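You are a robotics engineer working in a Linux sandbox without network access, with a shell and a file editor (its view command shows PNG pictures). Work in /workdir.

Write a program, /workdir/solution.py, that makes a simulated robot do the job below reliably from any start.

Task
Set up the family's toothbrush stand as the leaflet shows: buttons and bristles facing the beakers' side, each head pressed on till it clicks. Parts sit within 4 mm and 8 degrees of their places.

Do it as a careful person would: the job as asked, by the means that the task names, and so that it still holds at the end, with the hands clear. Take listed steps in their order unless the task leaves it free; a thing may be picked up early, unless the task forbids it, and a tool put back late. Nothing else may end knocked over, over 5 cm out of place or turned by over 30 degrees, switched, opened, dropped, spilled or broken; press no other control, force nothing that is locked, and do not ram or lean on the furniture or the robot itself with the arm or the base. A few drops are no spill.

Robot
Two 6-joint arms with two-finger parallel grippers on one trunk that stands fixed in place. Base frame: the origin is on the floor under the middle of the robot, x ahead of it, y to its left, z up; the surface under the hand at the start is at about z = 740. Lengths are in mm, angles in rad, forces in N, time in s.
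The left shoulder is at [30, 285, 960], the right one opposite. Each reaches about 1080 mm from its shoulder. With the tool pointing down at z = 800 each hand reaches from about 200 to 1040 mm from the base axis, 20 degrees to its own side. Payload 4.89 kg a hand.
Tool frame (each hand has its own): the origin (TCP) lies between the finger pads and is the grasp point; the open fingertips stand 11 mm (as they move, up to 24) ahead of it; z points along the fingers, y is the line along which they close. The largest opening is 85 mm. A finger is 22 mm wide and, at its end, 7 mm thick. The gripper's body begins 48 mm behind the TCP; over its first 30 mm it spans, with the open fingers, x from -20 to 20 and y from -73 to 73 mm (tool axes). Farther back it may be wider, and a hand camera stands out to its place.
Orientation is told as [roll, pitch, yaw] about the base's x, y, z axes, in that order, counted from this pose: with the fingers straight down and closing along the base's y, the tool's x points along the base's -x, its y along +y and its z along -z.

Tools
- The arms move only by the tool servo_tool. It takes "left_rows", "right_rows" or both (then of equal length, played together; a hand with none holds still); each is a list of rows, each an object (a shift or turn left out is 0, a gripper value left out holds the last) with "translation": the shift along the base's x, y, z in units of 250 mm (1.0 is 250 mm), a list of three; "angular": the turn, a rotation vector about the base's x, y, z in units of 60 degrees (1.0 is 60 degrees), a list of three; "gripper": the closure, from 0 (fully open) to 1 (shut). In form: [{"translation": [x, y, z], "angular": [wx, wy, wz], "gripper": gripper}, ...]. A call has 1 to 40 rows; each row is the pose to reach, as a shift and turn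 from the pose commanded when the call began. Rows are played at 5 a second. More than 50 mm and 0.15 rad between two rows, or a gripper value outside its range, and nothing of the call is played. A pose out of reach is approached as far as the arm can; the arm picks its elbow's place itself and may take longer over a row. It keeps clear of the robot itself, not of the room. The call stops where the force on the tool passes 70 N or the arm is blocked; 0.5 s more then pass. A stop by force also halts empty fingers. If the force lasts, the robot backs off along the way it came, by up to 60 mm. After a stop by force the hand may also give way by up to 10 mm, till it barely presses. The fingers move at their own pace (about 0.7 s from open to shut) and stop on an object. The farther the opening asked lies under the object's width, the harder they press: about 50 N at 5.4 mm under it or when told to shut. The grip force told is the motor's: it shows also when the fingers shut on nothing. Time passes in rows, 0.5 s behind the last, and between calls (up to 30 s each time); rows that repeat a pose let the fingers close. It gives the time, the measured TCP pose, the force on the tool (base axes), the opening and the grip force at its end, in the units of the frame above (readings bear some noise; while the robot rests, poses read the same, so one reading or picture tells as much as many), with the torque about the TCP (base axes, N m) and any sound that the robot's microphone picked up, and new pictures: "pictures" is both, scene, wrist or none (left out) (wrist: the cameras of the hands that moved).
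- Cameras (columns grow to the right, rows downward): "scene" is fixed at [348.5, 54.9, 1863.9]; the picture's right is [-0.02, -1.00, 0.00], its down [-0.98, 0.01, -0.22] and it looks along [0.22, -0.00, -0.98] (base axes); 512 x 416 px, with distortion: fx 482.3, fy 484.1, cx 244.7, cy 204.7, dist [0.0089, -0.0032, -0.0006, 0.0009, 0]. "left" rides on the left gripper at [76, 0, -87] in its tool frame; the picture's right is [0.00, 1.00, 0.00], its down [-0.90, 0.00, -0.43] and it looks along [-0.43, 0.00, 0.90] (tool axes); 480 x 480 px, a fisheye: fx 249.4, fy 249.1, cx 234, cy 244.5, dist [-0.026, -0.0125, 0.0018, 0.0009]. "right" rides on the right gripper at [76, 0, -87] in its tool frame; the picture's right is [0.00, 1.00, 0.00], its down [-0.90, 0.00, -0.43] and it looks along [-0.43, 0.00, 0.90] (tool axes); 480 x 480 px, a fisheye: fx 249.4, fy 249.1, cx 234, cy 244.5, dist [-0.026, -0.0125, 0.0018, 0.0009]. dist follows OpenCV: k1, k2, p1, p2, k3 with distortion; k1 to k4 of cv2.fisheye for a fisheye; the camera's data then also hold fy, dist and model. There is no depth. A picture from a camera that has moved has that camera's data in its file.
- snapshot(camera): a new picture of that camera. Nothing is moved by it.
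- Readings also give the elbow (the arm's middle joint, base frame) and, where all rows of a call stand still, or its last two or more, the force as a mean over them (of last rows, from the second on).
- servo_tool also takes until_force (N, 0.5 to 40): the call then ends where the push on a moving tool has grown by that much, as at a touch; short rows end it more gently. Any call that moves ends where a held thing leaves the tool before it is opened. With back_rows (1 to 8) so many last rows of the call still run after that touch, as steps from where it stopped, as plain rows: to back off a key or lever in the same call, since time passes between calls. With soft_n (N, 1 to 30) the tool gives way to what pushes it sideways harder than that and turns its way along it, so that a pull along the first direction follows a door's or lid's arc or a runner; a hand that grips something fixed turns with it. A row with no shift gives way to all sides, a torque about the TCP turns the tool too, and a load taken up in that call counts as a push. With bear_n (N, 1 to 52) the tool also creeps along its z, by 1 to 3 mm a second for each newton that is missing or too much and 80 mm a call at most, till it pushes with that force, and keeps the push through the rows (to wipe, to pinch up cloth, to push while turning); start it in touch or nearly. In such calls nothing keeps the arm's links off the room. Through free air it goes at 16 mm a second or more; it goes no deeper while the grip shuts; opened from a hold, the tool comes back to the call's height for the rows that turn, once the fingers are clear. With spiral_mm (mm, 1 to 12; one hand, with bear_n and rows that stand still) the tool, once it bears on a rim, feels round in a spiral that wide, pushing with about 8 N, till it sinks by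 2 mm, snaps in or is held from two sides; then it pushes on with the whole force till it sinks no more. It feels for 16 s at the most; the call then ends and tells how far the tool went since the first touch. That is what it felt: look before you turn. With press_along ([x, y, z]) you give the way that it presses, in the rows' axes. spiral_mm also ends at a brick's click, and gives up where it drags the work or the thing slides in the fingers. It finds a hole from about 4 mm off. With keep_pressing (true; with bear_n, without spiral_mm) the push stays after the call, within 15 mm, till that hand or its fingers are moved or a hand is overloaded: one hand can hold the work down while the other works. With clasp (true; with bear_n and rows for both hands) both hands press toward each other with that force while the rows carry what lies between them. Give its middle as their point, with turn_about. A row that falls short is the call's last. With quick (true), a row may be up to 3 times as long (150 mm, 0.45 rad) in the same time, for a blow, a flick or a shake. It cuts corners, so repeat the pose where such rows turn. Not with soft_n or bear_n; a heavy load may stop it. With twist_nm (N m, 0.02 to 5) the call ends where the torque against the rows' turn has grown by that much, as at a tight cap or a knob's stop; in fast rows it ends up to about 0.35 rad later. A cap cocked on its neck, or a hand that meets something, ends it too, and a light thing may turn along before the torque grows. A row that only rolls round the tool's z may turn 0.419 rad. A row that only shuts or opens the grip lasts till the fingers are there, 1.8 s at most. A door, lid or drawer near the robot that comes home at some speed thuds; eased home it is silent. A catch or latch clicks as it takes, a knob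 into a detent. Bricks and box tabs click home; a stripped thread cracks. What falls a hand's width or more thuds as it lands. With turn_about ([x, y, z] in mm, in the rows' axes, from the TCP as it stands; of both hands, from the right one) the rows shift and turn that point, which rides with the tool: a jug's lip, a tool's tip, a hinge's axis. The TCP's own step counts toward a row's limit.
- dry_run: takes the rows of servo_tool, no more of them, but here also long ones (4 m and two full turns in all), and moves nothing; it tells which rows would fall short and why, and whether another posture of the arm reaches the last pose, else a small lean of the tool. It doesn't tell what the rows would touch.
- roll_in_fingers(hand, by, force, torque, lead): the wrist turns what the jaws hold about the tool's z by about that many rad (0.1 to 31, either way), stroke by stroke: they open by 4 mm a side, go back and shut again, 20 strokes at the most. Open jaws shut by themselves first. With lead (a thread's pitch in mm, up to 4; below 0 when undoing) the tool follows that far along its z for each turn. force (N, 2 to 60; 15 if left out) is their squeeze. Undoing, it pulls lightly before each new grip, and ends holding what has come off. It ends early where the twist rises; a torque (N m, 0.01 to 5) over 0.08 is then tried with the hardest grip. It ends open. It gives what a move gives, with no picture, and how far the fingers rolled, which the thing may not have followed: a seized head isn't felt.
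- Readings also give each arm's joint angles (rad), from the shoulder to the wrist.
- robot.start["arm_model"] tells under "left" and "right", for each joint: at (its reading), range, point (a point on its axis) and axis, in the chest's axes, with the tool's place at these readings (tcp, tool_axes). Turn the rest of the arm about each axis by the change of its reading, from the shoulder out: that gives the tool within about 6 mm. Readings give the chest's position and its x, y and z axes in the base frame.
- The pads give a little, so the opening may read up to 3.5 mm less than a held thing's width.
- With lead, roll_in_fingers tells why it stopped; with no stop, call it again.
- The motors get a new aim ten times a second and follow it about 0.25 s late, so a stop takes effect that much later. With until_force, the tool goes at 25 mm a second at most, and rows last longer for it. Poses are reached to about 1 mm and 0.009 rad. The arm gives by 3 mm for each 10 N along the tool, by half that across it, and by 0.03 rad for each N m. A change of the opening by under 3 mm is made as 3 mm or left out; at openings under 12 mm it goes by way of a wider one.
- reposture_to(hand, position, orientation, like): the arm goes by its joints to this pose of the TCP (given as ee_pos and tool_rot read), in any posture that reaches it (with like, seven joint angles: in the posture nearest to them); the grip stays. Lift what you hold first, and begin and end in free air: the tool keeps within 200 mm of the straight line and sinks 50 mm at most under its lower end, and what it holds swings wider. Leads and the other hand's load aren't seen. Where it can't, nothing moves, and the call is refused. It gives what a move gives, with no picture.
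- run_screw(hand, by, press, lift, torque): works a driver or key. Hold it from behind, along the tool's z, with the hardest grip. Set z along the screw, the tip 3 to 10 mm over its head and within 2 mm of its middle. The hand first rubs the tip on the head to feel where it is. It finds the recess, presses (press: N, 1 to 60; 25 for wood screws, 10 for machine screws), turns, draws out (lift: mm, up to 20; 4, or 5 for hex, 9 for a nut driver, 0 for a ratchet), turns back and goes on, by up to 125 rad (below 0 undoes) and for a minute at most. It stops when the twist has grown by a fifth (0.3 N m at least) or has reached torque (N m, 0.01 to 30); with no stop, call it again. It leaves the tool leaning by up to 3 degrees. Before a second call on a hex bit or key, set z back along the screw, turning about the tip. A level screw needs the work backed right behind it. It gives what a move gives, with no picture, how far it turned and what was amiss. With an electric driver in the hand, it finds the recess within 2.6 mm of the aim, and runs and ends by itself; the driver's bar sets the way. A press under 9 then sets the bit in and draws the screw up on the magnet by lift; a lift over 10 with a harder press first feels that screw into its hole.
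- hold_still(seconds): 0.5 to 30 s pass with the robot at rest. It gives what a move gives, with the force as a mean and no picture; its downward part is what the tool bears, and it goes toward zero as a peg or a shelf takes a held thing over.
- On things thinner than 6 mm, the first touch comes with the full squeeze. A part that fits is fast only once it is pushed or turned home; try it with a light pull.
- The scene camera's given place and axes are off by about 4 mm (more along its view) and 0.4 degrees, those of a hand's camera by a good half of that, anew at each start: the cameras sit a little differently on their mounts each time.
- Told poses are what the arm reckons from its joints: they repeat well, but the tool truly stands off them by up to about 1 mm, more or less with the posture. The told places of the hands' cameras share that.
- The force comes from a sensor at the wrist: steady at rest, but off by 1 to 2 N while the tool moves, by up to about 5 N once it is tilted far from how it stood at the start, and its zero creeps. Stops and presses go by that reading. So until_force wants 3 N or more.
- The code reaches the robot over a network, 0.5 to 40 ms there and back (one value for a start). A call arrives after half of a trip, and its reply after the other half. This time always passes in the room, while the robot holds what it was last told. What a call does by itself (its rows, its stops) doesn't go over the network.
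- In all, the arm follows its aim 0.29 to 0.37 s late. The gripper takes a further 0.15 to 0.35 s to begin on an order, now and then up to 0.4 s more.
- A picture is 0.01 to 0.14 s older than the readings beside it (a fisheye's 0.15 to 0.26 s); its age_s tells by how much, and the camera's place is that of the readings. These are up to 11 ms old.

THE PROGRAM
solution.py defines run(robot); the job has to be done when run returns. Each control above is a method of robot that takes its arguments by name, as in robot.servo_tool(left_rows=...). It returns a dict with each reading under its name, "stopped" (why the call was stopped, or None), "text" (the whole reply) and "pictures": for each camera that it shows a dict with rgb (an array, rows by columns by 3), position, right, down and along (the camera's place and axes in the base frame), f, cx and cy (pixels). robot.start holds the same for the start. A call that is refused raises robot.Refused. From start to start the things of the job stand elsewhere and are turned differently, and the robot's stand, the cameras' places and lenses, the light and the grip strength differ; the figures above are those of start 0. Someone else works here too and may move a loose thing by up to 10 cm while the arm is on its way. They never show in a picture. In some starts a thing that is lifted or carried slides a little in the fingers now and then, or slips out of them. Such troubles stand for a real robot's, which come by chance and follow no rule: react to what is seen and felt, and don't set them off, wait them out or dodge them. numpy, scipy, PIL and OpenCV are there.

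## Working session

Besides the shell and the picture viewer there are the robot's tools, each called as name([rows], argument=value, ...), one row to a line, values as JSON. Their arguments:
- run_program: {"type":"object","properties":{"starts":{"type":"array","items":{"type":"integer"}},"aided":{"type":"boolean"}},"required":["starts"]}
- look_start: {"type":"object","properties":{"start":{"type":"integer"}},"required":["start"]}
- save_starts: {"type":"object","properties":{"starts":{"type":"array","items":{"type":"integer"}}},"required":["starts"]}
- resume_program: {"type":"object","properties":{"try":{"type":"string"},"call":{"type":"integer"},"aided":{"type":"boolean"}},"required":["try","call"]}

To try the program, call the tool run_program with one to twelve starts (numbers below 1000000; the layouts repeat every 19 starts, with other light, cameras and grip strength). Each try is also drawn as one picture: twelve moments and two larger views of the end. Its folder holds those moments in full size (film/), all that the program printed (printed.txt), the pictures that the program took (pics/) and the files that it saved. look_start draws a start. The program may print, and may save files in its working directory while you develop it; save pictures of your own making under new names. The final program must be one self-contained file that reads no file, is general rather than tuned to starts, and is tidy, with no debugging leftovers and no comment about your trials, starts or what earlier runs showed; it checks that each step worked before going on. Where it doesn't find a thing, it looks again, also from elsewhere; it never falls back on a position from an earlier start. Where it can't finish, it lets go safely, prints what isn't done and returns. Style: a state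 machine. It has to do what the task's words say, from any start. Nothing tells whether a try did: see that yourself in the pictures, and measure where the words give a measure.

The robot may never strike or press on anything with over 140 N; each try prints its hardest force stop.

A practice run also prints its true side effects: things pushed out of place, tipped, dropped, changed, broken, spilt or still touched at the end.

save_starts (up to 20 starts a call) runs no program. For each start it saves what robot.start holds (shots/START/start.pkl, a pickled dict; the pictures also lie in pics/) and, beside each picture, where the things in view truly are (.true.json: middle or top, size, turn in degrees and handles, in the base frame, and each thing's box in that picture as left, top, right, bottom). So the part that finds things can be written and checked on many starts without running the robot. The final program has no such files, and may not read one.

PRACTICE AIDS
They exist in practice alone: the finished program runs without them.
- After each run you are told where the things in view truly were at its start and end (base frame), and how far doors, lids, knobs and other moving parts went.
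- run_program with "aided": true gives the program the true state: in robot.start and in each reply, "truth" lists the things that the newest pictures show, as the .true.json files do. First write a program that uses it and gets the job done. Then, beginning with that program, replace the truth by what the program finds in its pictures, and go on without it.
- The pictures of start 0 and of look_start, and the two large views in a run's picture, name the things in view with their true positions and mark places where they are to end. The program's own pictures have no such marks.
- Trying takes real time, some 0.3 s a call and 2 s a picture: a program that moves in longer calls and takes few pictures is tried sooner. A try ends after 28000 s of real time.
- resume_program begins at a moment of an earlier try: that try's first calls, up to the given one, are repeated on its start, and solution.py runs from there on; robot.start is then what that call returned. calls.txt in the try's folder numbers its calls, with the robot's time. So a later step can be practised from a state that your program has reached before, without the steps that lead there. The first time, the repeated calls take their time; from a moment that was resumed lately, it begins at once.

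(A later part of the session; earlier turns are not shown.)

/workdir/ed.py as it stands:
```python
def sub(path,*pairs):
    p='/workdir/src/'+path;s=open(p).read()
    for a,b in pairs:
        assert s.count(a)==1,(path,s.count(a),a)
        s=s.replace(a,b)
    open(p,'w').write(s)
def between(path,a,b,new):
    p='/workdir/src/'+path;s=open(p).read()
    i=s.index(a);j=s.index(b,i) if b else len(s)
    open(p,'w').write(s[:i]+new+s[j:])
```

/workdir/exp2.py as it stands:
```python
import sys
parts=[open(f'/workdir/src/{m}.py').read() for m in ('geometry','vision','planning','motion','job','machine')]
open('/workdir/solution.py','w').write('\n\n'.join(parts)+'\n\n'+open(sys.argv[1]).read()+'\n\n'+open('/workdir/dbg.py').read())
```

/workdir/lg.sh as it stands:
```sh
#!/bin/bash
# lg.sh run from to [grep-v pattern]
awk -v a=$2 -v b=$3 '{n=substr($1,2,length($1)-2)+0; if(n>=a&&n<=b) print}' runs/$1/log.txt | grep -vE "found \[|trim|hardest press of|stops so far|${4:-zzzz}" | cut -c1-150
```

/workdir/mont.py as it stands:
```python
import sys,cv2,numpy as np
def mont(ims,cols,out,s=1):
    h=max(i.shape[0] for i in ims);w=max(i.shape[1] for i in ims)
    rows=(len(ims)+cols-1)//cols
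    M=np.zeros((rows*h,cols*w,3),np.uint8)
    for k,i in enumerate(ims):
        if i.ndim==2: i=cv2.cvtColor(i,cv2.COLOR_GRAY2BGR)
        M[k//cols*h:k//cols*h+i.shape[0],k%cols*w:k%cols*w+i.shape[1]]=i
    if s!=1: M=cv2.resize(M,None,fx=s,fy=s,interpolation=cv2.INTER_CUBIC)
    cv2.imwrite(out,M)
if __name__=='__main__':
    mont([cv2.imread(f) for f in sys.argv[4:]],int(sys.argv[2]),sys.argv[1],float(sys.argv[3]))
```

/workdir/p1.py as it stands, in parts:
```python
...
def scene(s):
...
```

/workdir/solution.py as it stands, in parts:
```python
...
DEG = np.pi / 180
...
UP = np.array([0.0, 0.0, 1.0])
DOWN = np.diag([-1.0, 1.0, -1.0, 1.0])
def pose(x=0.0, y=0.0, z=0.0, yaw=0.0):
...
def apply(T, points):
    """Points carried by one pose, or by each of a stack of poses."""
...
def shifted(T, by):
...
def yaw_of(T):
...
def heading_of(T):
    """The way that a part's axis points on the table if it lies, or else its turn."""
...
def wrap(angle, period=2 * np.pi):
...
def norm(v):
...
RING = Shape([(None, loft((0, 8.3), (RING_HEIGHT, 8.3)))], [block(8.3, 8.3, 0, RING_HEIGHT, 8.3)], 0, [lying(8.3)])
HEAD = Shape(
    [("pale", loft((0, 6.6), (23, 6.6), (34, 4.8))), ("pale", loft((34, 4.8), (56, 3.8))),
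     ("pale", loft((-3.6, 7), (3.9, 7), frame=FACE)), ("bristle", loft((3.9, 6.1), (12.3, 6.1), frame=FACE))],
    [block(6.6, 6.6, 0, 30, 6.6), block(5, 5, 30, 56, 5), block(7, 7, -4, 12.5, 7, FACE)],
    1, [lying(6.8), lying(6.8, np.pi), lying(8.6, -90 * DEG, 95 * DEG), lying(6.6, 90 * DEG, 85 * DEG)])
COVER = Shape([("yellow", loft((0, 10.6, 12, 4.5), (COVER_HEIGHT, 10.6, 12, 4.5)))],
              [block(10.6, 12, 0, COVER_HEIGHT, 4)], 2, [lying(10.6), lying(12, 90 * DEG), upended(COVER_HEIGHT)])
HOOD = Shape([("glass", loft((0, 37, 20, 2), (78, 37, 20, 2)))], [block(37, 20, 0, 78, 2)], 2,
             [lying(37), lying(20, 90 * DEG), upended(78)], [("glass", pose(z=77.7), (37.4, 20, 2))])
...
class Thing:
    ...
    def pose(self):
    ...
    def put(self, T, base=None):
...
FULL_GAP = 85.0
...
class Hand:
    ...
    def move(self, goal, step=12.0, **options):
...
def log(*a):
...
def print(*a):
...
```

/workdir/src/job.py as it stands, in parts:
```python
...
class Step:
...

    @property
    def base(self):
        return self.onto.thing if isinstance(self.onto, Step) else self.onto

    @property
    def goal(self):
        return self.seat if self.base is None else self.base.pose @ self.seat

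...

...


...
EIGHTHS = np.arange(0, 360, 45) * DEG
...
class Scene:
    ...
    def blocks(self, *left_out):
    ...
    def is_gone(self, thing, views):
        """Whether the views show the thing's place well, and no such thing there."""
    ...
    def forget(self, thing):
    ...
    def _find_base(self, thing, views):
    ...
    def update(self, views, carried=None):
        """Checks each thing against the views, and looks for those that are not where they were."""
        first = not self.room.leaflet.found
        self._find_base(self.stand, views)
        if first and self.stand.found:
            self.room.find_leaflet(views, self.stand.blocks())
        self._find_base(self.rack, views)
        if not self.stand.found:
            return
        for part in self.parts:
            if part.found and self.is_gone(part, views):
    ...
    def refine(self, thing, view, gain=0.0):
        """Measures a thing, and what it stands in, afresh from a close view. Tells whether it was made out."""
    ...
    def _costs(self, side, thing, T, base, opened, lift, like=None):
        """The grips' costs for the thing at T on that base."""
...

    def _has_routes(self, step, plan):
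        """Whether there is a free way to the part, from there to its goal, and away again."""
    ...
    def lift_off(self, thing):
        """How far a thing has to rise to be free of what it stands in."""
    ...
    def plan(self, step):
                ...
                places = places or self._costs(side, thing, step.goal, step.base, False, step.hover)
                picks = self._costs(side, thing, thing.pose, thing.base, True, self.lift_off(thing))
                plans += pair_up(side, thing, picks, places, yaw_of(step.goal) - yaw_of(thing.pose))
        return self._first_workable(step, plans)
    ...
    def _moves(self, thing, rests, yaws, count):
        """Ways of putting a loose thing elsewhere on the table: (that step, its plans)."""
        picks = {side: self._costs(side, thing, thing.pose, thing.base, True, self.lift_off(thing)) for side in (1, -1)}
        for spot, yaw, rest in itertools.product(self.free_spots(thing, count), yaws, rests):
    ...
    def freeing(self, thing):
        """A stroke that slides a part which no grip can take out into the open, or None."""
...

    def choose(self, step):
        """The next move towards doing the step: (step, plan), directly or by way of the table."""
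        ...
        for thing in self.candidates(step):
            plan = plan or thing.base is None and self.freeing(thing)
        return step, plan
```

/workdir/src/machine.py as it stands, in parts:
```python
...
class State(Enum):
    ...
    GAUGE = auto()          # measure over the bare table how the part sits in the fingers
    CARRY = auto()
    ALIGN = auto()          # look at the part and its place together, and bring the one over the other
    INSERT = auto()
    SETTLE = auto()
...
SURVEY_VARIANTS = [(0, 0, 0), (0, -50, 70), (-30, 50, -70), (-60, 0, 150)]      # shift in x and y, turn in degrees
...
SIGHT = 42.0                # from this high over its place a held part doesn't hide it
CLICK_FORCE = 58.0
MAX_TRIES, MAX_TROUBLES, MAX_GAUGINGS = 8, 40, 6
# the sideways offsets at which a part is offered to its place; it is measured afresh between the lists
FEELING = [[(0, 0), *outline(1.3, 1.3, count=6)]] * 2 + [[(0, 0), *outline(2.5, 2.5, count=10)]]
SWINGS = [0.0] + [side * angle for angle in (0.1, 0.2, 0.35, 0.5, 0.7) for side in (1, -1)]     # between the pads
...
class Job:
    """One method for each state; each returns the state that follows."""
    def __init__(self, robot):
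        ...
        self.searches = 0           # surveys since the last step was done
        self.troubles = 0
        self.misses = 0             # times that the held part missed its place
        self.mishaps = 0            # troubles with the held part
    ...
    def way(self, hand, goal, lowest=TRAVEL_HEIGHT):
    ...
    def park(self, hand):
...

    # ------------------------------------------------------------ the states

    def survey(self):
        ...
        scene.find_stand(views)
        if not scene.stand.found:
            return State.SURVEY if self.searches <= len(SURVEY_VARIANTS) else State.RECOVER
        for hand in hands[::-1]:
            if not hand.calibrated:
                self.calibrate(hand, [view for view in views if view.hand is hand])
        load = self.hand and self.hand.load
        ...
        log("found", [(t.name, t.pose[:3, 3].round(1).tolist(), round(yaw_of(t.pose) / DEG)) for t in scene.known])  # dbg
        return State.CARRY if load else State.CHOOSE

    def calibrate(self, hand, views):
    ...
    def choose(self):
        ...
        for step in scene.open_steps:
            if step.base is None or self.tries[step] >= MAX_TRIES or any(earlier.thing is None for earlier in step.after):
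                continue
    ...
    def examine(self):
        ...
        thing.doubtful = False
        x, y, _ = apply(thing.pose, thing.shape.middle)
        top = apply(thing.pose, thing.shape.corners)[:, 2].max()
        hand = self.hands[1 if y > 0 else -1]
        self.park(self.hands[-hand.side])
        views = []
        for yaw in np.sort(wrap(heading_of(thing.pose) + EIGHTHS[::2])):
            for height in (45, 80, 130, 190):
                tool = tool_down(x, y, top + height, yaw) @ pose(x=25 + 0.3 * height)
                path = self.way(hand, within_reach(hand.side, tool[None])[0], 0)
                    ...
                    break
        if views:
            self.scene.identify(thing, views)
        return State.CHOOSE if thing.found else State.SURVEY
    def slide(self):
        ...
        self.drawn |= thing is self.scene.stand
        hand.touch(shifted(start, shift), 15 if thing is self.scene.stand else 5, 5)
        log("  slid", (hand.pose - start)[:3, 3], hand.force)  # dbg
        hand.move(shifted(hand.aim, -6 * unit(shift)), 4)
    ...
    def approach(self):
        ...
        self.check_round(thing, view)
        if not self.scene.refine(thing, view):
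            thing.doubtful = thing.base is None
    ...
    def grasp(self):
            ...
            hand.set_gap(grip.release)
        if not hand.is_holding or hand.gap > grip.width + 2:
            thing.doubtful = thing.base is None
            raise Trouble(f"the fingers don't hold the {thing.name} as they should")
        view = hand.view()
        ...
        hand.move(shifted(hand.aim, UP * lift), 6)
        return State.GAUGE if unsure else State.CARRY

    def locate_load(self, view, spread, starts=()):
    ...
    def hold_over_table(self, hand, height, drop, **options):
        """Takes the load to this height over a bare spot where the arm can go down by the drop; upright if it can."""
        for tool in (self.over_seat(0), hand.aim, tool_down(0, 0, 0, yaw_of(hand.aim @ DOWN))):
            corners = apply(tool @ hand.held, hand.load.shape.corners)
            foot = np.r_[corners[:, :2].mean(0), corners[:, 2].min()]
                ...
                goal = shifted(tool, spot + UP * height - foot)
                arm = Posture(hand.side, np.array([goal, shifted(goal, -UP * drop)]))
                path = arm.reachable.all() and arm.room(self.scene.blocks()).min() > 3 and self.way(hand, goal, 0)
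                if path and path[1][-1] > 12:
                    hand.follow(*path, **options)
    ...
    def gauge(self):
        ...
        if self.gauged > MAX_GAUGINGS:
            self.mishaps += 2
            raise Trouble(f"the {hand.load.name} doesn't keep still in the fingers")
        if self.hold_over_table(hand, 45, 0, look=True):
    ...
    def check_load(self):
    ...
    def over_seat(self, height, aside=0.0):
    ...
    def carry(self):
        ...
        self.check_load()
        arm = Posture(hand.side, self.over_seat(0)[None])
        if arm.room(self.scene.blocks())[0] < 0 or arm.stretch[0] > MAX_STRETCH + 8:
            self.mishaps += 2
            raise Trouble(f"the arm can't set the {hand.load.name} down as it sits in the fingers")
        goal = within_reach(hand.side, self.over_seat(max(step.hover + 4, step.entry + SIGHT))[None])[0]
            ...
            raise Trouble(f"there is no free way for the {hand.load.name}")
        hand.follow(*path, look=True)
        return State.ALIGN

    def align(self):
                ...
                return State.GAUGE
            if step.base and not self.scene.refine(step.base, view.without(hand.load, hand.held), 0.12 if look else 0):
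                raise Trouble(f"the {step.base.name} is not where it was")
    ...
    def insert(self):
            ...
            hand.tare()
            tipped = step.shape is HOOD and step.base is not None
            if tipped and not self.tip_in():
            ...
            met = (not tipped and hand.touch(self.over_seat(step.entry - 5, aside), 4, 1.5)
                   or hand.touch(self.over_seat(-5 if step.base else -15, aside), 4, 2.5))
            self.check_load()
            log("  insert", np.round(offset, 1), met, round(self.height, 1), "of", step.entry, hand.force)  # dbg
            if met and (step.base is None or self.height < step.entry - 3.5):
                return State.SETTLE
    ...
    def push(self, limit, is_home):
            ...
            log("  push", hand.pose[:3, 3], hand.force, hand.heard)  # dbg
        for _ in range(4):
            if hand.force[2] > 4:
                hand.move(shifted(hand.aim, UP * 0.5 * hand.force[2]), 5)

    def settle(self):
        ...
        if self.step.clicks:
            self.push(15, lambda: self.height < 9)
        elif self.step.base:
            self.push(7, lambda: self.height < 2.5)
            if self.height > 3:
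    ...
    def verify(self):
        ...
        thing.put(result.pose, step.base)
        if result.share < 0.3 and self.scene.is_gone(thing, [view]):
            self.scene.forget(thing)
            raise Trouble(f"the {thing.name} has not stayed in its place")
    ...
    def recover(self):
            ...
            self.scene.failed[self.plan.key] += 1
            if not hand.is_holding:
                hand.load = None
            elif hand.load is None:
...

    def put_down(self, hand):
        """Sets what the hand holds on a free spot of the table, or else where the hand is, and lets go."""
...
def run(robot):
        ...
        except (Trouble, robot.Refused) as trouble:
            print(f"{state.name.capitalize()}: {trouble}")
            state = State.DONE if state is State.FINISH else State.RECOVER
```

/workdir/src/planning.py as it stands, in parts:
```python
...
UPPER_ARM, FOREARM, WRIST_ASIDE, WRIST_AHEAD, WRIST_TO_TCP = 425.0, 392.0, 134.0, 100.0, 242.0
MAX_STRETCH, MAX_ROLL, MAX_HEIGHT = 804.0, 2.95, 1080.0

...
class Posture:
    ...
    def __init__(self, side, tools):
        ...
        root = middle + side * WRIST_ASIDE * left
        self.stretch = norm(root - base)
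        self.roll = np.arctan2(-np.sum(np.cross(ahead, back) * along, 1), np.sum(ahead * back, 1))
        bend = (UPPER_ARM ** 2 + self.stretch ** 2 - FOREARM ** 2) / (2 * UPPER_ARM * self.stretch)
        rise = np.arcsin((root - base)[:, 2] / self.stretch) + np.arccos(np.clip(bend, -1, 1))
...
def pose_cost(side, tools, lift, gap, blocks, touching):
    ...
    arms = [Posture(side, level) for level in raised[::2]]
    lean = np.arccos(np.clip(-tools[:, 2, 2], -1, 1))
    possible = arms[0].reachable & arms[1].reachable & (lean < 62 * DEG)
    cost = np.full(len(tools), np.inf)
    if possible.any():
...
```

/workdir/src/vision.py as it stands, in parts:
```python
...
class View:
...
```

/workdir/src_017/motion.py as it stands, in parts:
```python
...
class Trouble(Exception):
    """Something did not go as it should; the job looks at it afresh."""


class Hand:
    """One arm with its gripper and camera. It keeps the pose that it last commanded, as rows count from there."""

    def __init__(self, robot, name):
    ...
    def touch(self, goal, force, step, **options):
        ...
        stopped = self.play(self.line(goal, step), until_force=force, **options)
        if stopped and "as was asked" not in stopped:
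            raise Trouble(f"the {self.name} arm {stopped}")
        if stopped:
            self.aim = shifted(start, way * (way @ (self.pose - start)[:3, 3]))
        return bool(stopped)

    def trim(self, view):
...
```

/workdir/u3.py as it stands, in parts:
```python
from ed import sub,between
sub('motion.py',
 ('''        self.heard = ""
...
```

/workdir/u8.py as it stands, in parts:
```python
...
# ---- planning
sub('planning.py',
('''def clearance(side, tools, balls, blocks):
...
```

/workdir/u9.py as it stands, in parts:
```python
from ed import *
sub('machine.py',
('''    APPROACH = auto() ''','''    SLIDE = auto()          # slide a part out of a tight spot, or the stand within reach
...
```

View /workdir/v/a.png

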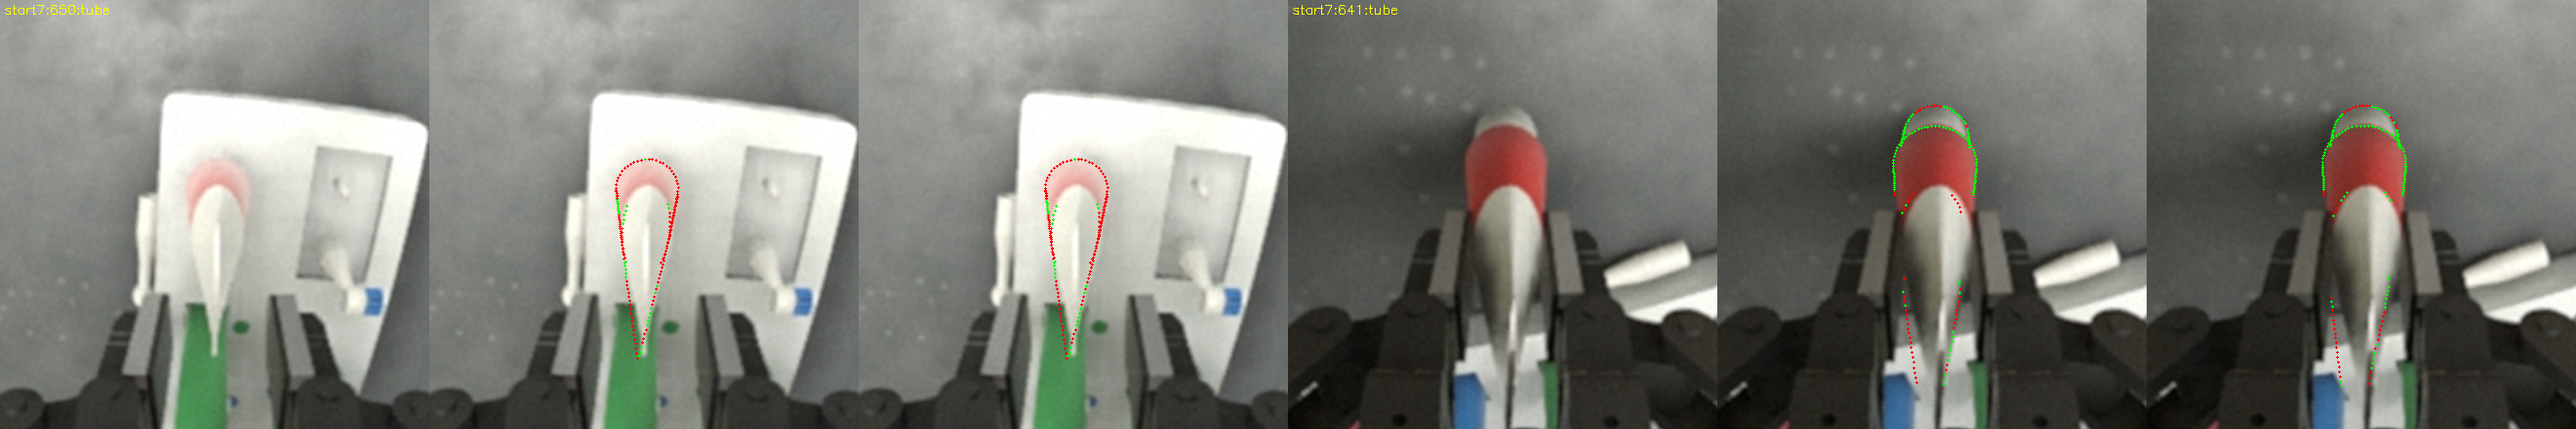

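```bash
cd /workdir && ./lg.sh 021_start13 1 40 | head -30; echo; ./lg.sh 021_start32 1 40 | head -20; ls runs/021_start13/pics | sed -n 1,40p | tr '\n' ' '; cat dev.py | head -60
```

```text
[12] calibrated right 0.91 [893.2 103.3] [3.  2.7 0.2]
[15] calibrated left 0.91 [893.4 103.5] [ 2.7 -2.5 -0.9]
[15] placing costs [ 0.   1.9  3.1  0.   0.   0.7  0.   0.2  4.   0.   0.2  1.5  2.3  6.1  1.6  0.6  0.5 30. ]
[15] == slide stand left -30.9 [-53.4   0.    0. ] 0
[17]   refit stand -0.5 1.1 -0.1 / 0.0 -0.0 -0.0 0.34 0.89 0.99 739
[19]   slid [-22.6   0.5   0.6] [ 0.4 -0.1 -0.2]
[30] == pink handle left 90 0.1 0
[34]   refit pink handle 0.2 0.5 -0.0 / -0.0 -0.0 1.6 0.67 0.81 1.00 220
[37] grip 27.3 36.3 [-0.2 -0.2 -0.5]
[37]   refit pink handle -0.1 0.7 -0.0 / -0.1 -0.1 -0.7 0.36 0.79 0.99 250
[38] DROPS []
[39]   slide -18.0 0.71 0.29
[39]   refit stand -0.3 0.3 -0.2 / 0.0 -0.0 -0.1 0.75 0.89 0.98 845
[39]   miss 0.7 -0.5 64.0 / -0.1 0.0 0.0

[12] calibrated left 0.94 [892.4 103.8] [ 0.5  1.  -3.2]
[15] calibrated right 0.91 [893.6 102.9] [ 0.9  2.1 -2.8]
[15] placing costs [ 0.   1.9  3.1  0.   0.   0.7  0.   0.2  4.   0.   0.2  1.5  2.3  6.1  1.6  0.6  0.5 30. ]
[15] == slide stand left -30.8 [-53.4   0.    0. ] 0
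[18]   refit stand -0.7 0.5 0.4 / 0.0 -0.0 -0.0 0.32 0.91 1.00 732
[20]   slid [-52.    0.2   0.8] [ 5.3  0.6 -0.2]
[31] == pink handle left 90 0.1 0
[35]   refit pink handle 0.5 0.3 -0.0 / -0.0 -0.0 1.3 0.77 0.85 0.99 217
[38] grip 27.2 40.8 [0.5 0.5 0.1]
[38]   refit pink handle 0.0 0.6 0.0 / -0.5 -0.1 0.4 0.65 0.76 0.98 238
[39] DROPS []
[40]   slide -18.0 0.65 0.27
[40]   refit stand 0.2 0.3 -0.1 / 0.0 0.0 -0.0 0.82 0.91 0.99 842
[40]   miss 0.4 -0.6 63.8 / -0.1 -0.3 -0.0
000_left.json 000_left.png 000_right.json 000_right.png 000_scene.json 000_scene.png 002_left.json 002_left.png 003_left.json 003_left.png 005_left.json 005_left.png 006_left.json 006_left.png 009_right.json 009_right.png 010_right.json 010_right.png 012_right.json 012_right.png 013_right.json 013_right.png 014_right.json 014_right.png 016_right.json 016_right.png 019_left.json 019_left.png 021_left.json 021_left.png 025_left.json 025_left.png 032_left.json 032_left.png 033_left.json 033_left.png 035_left.json 035_left.png 036_left.json 036_left.png """load the src modules into one namespace for offline tests"""
import json,glob,pickle,time,sys,os
log=print
for _m in ('geometry','vision','planning','motion','job','machine'):
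    if os.path.exists(f'/workdir/src/{_m}.py'): exec(compile(open(f'/workdir/src/{_m}.py').read(),f'src/{_m}.py','exec'))
from mont import mont
from tr import truth
np.set_printoptions(precision=2,suppress=True,linewidth=200)
class FakeHand:
    def __init__(s,gap=85): s.gap=gap;s.mount=CAMERA_MOUNT.copy()
def pic(f):
    f=f.replace('.png','');p=json.load(open(f+'.json'));p['rgb']=cv2.imread(f+'.png')[...,::-1].copy();return p
def view(f,hand,gap=85):
    hand.gap=gap;v=View(pic(f),hand);v.raw=cv2.imread(f.replace('.png','')+'.png');v.file=f;return v
def overlay(v,items,s=4,crop=None,blocks=(),reach=2,size=60):
    """items: (thing,T); green = edge found within .9px, red = not"""
    im=cv2.resize(v.raw,None,fx=s,fy=s,interpolation=cv2.INTER_CUBIC)
    for t,T in items:
        P,_,off,ok=measure_edges(t,T,v,blocks,reach)
        for q,o,k in zip(v.project(P),off,ok):
            cv2.circle(im,tuple(np.round((q+.5)*s-.5).astype(int).tolist()),1,(0,255,0) if k and abs(o)<.9 else (0,0,255),-1)
    if crop is not None:
        c=np.clip(v.project(np.array(crop,float)),size,480-size).astype(int);im=im[(c[1]-size)*s:(c[1]+size)*s,(c[0]-size)*s:(c[0]+size)*s]
    return im
def sdir(s): return f'runs/{"010" if s<12 else "011"}_start{s}'
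```

```bash
cd /workdir && cp -r src src_021 && grep -h "  insert" runs/021_start[0-9]/log.txt | grep -E "of (20|17)\.0" | awk '{print $(NF-5),$(NF-4),$(NF-3)}' | head -0; grep -h "  insert" runs/021_start*/log.txt | grep -oE "True -?[0-9.]+ of (20|17)\.0" | sort | awk '{a[$4]=a[$4]" "$2} END{for(k in a) print k":"a[k]}'
cat > u11.py <<'EOF'
from ed import *
# ---- planning: lean is part of the posture
sub('planning.py',
("MAX_STRETCH, MAX_ROLL, MAX_HEIGHT = 804.0, 2.95, 1080.0", "MAX_STRETCH, MAX_ROLL, MAX_LEAN, MAX_HEIGHT = 804.0, 2.95, 62 * DEG, 1080.0"),
("""        self.stretch = norm(root - base)
""", """        self.stretch = norm(root - base)
        self.lean = np.arccos(np.clip(-along[:, 2], -1, 1))
"""),
("""    lean = np.arccos(np.clip(-tools[:, 2, 2], -1, 1))
    possible = arms[0].reachable & arms[1].reachable & (lean < 62 * DEG)
""", """    lean = arms[0].lean
    possible = arms[0].reachable & arms[1].reachable & (lean < MAX_LEAN)
"""))
sub('motion.py',
('''    """Something did not go as it should; the job looks at it afresh."""
''', '''    """Something did not go as it should; the job looks at it afresh."""


class Impasse(Trouble):
    """A trouble that would come again with the same grip."""
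'''),
("""        if stopped and "as was asked" not in stopped:
            raise Trouble(""", """        if stopped and "as was asked" not in stopped:
            raise Impasse("""),
("""        if stopped:
            raise Trouble(f"the {self.name} arm {stopped}")

    def set_gap""", """        if stopped:
            raise Impasse(f"the {self.name} arm {stopped}")

    def set_gap"""))
sub('job.py',
("""    @property
    def goal(self):""", """    @property
    def has_base(self):
        return self.onto is None or self.base is not None and self.base.found

    @property
    def goal(self):"""),
("""    def _has_routes(""", """    def _picks(self, side, thing):
        return self._costs(side, thing, thing.pose, thing.base, True, self.lift_off(thing))

    def _has_routes("""),
("""                picks = self._costs(side, thing, thing.pose, thing.base, True, self.lift_off(thing))
                plans += pair_up(side, thing, picks, places,""", """                plans += pair_up(side, thing, self._picks(side, thing), places,"""),
("{side: self._costs(side, thing, thing.pose, thing.base, True, self.lift_off(thing)) for side in (1, -1)}", "{side: self._picks(side, thing) for side in (1, -1)}"),
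("""            plan = plan or thing.base is None and self.freeing(thing)
""", """            if plan is None and thing.base is None and not (thing.upright and self._can_take(thing)):
                plan = self.freeing(thing)
"""),
("""    def choose(self, step):""", """    def _can_take(self, thing):
        return any((table < 10).any() for side in (1, -1) for table in self._picks(side, thing))

    def choose(self, step):"""))

sub('machine.py',
("""    CARRY = auto()
""", """    CARRY = auto()
    LOWER = auto()          # set the part on the table, to take it again in a better way
"""),
("CLICK_FORCE = 58.0\n", "CLICK_FORCE = 58.0\nCATCH = 8.0                 # this high over its seat a head rests before it clicks\nLIGHT = (RING, HEAD, COVER)     # these don't swing between the pads under their own weight\n"),
("""        self.troubles = 0
""", """        self.trouble = None         # the latest one
        self.troubles = 0
"""),
("""    # ------------------------------------------------------------ the states
""", """    def look_round(self, thing):
        \"\"\"Close views of the thing from four sides.\"\"\"
        x, y, _ = apply(thing.pose, thing.shape.middle)
        top = apply(thing.pose, thing.shape.corners)[:, 2].max()
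        hand = self.hands[1 if y > 0 else -1]
        self.park(self.hands[-hand.side])
        views = []
        for yaw in np.sort(wrap(heading_of(thing.pose) + EIGHTHS[::2])):
            for height in (45, 80, 130, 190):
                tool = tool_down(x, y, min(top + height, MAX_HEIGHT), yaw) @ pose(x=25 + 0.3 * height)
                path = self.way(hand, within_reach(hand.side, tool[None])[0], 0)
                if path and path[1][-1] > 20:
                    hand.follow(*path, look=True, gap=FULL_GAP)
                    views.append(hand.view())
                    break
        return views

    def can_bear(self, hand, tools, margin):
        \"\"\"Whether the arm can take these poses, with its links clear of everything by the margin.\"\"\"
        arm = Posture(hand.side, np.array(tools))
        return (arm.room(self.scene.blocks()).min() > margin and arm.stretch.max() < MAX_STRETCH + 8
                and arm.lean.max() < MAX_LEAN + 4 * DEG)

    # ------------------------------------------------------------ the states
"""),
("""        if not scene.stand.found:
            return State.SURVEY if self.searches <= len(SURVEY_VARIANTS) else State.RECOVER
        for hand in hands[::-1]:
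            if not hand.calibrated:
""", """        for hand in hands[::-1]:
            if scene.stand.found and not hand.calibrated:
"""),
("""        return State.CARRY if load else State.CHOOSE
""", """        if not scene.stand.found:
            return State.SURVEY if self.searches < 2 * len(SURVEY_VARIANTS) else State.FINISH
        return State.CARRY if load else State.CHOOSE
"""),
("if step.base is None or self.tries[step]", "if not step.has_base or self.tries[step]"),
("""        hand.touch(shifted(start, shift), 15 if thing is self.scene.stand else 5, 5)
""", """        for _ in range(4):
            if not hand.touch(shifted(start, shift), 15 if thing is self.scene.stand else 5, 3):
                break
"""),
("""        if not hand.is_holding or hand.gap > grip.width + 2:
            thing.doubtful = thing.base is None
""", """        if not hand.is_holding or not -5 < hand.gap - grip.width < 2:
            thing.doubtful = thing.base is None
            if thing is self.step.stray:
                self.scene.forget(thing)
"""),
("""        return State.GAUGE if unsure else State.CARRY
""", """        return State.GAUGE if unsure and (self.step.onto or thing.shape not in LIGHT) else State.CARRY
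"""),
("""        for tool in (self.over_seat(0), hand.aim, tool_down(0, 0, 0, yaw_of(hand.aim @ DOWN))):
""", """        upright = [self.over_seat(0)] if self.step.has_base else []
        for tool in (*upright, hand.aim, tool_down(0, 0, 0, yaw_of(hand.aim @ DOWN))):
"""),
("""                arm = Posture(hand.side, np.array([goal, shifted(goal, -UP * drop)]))
                path = arm.reachable.all() and arm.room(self.scene.blocks()).min() > 3 and self.way(hand, goal, 0)
""", """                path = self.can_bear(hand, [goal, shifted(goal, -UP * drop)], 3) and self.way(hand, goal, 0)
"""),
("""            self.mishaps += 2
            raise Trouble(f"the {hand.load.name} doesn't keep""", """            raise Impasse(f"the {hand.load.name} doesn't keep"""),
("""        arm = Posture(hand.side, self.over_seat(0)[None])
        if arm.room(self.scene.blocks())[0] < 0 or arm.stretch[0] > MAX_STRETCH + 8:
            self.mishaps += 2
            raise Trouble(""", """        if not step.has_base:
            raise Impasse(f"the place for the {hand.load.name} is gone")
        if not self.can_bear(hand, [self.over_seat(0)], 0):
            raise Impasse("""),
("""        hand.follow(*path, look=True)
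        return State.ALIGN
""", """        hand.follow(*path, look=bool(step.base))
        return State.ALIGN if step.base else State.LOWER

    def lower(self):
        self.hand.touch(self.over_seat(-15), 4, 2.5)
        log("  lowered to", round(self.height, 1), self.hand.force)  # dbg
        self.check_load()
        return State.RELEASE
"""),
("if step.base and not self.scene.refine(", "if not self.scene.refine("),
("tipped = step.shape is HOOD and step.base is not None", "tipped = step.shape is HOOD"),
("self.over_seat(-5 if step.base else -15, aside)", "self.over_seat(-5, aside)"),
("if met and (step.base is None or self.height < step.entry - 3.5):", "if met and self.height < step.entry - 3.5:"),
("""            self.mishaps += 2
            raise Trouble(f"the {self.hand.load.name} doesn't go""", """            raise Impasse(f"the {self.hand.load.name} doesn't go"""),
("""            self.push(15, lambda: self.height < 9)
        elif self.step.base:
""", """            self.push(15, lambda: self.height < CATCH + 1)
        else:
"""),
("""        if result.share < 0.3 and self.scene.is_gone(thing, [view]):
""", """        if result.share < 0.3 and self.scene.is_gone(thing, [view]) and self.scene.is_gone(thing, [view] + self.look_round(thing)):
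"""),
("""            print(f"{state.name.capitalize()}: {trouble}")
""", """            print(f"{state.name.capitalize()}: {trouble}")
            job.trouble = trouble
"""))
between('machine.py', """        x, y, _ = apply(thing.pose, thing.shape.middle)
        top = apply(thing.pose, thing.shape.corners)[:, 2].max()
        hand = self.hands[1 if y > 0 else -1]
        self.park(self.hands[-hand.side])
        views = []
        for yaw in np.sort(wrap(heading_of(thing.pose) + EIGHTHS[::2])):
            for height in (45, 80, 130, 190):
                tool = tool_down(x, y, top + height""", "        if views:\n            self.scene.identify", "        views = self.look_round(thing)\n")
between('machine.py', "            if not hand.is_holding:\n                hand.load = None", "    def put_down", '''            if hand.load and not hand.is_holding:
                self.lose_load()
            elif hand.is_holding and not hand.load:
                hand.set_gap(hand.gap + 8)
            hand.rise(60)
            if hand.load:
                self.mishaps += 1
                self.misses = 0
                if self.mishaps > 2 or isinstance(self.trouble, Impasse):
                    self.put_down(hand)
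        return State.SURVEY

    def lose_load(self):
        """A part that slipped out over its place may have dropped into it; it is then taken and set again."""
        hand, step = self.hand, self.step
        if step.onto and step.has_base and norm((hand.pose - self.over_seat(0))[:2, 3]) < 12:
            hand.load.put(shifted(self.seated, UP * CATCH * step.clicks), step.base)
            step.stray = hand.load
        hand.load = None

''')
sub('job.py', ("""        first = not self.room.leaflet.found
        self._find_base(self.stand, views)
        if first and self.stand.found:
            self.room.find_leaflet(views, self.stand.blocks())
        self._find_base(self.rack, views)
        if not self.stand.found:
            return
""", """        first = not self.room.leaflet.found
        self._find_base(self.stand, views)
        if not self.stand.found:
            return
        if first:
            self.room.find_leaflet(views, self.stand.blocks())
        self._find_base(self.rack, views)
"""))
EOF
python u11.py && python build.py && python -c "import ast;ast.parse(open('solution.py').read())" && sed -n 540,575p src/vision.py
```

```text
20.0: 11.2 11.2 11.9 12.2 12.4 12.5 12.6 12.6 12.6 12.8 12.9 13.0 13.0 13.0 13.0 13.1 13.1 13.3 13.3 13.4 13.5 13.6 14.6 14.7
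17.0: 10.5 10.6 10.6 10.8 11.1 11.4 11.5 11.6 11.7 14.0 14.1 14.3 15.2 15.3 15.5 15.5 15.8 16.0 16.1 16.1 16.2 16.3 16.8 18.5 19.5 19.6 19.6 6.9 8.7 9.1 9.2 9.5 9.8
2322 lines
class Room:
    """The table with the walls and the shelf round it, the leaflet, and whatever else stands on the table."""

    def __init__(self, views):
        self.bare = from_above(views, "table") - 0.5
        self.sureness, self.table = best_match(self.bare, table_pattern, 720, np.arange(-8, 8.1, 0.5) * DEG)
        depth, width = TABLE_HALF
        self.walls = [block(100, 2000, -TABLE, 2000, 0, self.table @ pose(x=depth + 100)),
                      block(2000, 100, -TABLE, 2000, 0, self.table @ pose(y=-width - WALL_GAP - 100)),
                      block(SHELF_DEPTH, 2000, SHELF_HEIGHT, 2000, 0, self.table @ pose(x=depth))]
        self.leaflet = Thing("leaflet", LEAFLET)
        self.clutter = []

    def on_table(self, points, margin=5.0):
        return (np.abs(apply(inverse(self.table), points)[..., :2]) < TABLE_HALF - margin).all(-1)

    def find_leaflet(self, views, blocks):
        image = self.bare * self.on_table(CELLS) * (block_distance(blocks, CELLS) > 15)
        score, T = best_match(image, leaflet_pattern, 280, np.arange(-135, -44, 1.5) * DEG)
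        if score > 0.2:
            self.leaflet.put(fit(self.leaflet, T, views, blocks, (8, 8, 1e-3, 1e-5, 1e-5, 0.03)).pose)

    def find_clutter(self, views, blocks):
        """Puts a tall block over each bright patch that hides the table and is none of the known things."""
        bright = (from_above(views, "bright", 70, self.blocks) > 0.5) & (self.bare < -0.1)
        patches = bright & self.on_table(CELLS, 30) & (block_distance(blocks, CELLS) > 25)
        count, labels = cv2.connectedComponents(cv2.dilate(patches.astype(np.uint8), np.ones((5, 5), np.uint8)))
        for label in range(1, count):
            cells = CELLS[(labels == label) & patches]
            if len(cells) * CELL ** 2 > 500:
                (x, y), size, angle = cv2.minAreaRect(cells[:, :2].astype(np.float32))
                self.clutter.append(block(*(np.array(size) / 2 + 35), 0, 200, 20, pose(x, y, TABLE, angle * DEG)))

    @property
    def blocks(self):
        return self.clutter + (self.leaflet.blocks() if self.leaflet.found else [])
```

```bash
cd /workdir && cat > u12.py <<'EOF'
from ed import *
sub('machine.py',
("CATCH = 8.0                 # this high over its seat a head rests before it clicks\n", ""),
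("self.height < CATCH + 1", "self.height < 9"),
("UP * CATCH * step.clicks", "UP * (step.entry - 6) * step.clicks"))
EOF
python u12.py; grep -A12 "== tube" runs/021_start32/log.txt | grep grip; cat > e5.py <<'EOF'
# practice only: lets go of some parts in mid-carry and over their places, to exercise the recovery
_carry, _align = Job.carry, Job.align
def _let_go(hand):
    gap = hand.gap
    log("DROP", hand.load.name, apply(hand.pose @ hand.held, hand.load.shape.middle))
    hand.set_gap(min(gap + 12, 85))
    hand.move(shifted(hand.aim, UP * 0.1), 6)
    if hand.load.shape is not None:
        hand.rise(40)
    hand.set_gap(max(gap - 4, 0))
    raise Trouble("the hand has lost its load (practice)")
def _dropping_carry(self):
    if not hasattr(self, "_drops"):
        self._rng = np.random.default_rng(int(abs(self.scene.stand.pose[0, 3] * 1000)))
        groups = [range(0, 3), range(3, 6), list(range(6, 9)) + [12, 13], range(9, 12), [14], [15, 16], [17]]
        weights = np.array([1, 1, 2, 2, 0.7, 0.5, 1])
        pick = self._rng.choice(len(groups), N_CARRY, replace=False, p=weights / weights.sum())
        self._drops = [] if self.drawn else [self.scene.steps[self._rng.choice(list(groups[k]))] for k in pick]
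        pick = self._rng.choice(len(groups), N_SEAT, replace=False)
        self._seat_drops = [] if self.drawn else [self.scene.steps[self._rng.choice(list(groups[k]))] for k in pick]
        log("DROPS", [s.name for s in self._drops], [s.name for s in self._seat_drops])
    if self.step in self._drops:
        self._drops.remove(self.step)
        hand, step = self.hand, self.step
        self.park(self.hands[-hand.side])
        goal = within_reach(hand.side, self.over_seat(max(step.hover + 4, step.entry + SIGHT))[None])[0]
        tools, room = self.way(hand, goal, 0)
        k = max(2, int(len(tools) * self._rng.uniform(0.1, 0.3)))
        hand.follow(tools[:k], room[:k])
        _let_go(hand)
    return _carry(self)
def _dropping_align(self):
    state = _align(self)
    if state is State.INSERT and self.step in self._seat_drops:
        self._seat_drops.remove(self.step)
        self.hand.move(self.over_seat(self.step.entry + self._rng.uniform(3, 15)), 5)
        _let_go(self.hand)
    return state
Job.carry, Job.align = _dropping_carry, _dropping_align
N_CARRY, N_SEAT = 2, 2
EOF
python exp2.py e5.py && python -c "import ast;ast.parse(open('solution.py').read())" && timeout 500 python p1.py 3 13 2>&1 | tail -8 | cut -c1-250
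```

```text
[459] grip 40.0 12.7 [-1.7 -3.3  6.6]
3 ha:L0(0.2) ha:L0+20(2.9) ha:L0+20(3.0) ri:L0(0.0) ri:R0(0.0) ri:L0+30(3.7) he:R0+10(1.5) he:R0(0.7) he:R0(0.3) co:L0(0.0) co:L0(0.1) co:L0(0.1) he:R0(0.3) he:R0(2.2) ho:R0(0.0) be:L0+10(1.1) be:L0+10(1.0) tu:R0(0.2) 6.0
13 ha:L0(0.1) ha:L0+20(3.0) ha:R0+40(6.3) ri:R0+20(2.7) ri:R0-20(6.8)>>L0(0.0) ri:L0+10(1.2) he:L0+10(1.7) he:L0+20(2.5) he:R0+50(8.6) co:L0(0.2) co:L0(0.7) co:L1+10(2.3) he:R0+30(4.6) he:R0+40(9.0) ho:R1+40(7.7) be:L0+10(1.1) be:L0+10(1.0) tu: NONE!
```

```bash
cd /workdir && sed -i 's/not -5 < hand.gap - grip.width < 2/not -6 < hand.gap - grip.width < 2/' src/machine.py && python exp2.py e5.py
```

```text
(no output)
```

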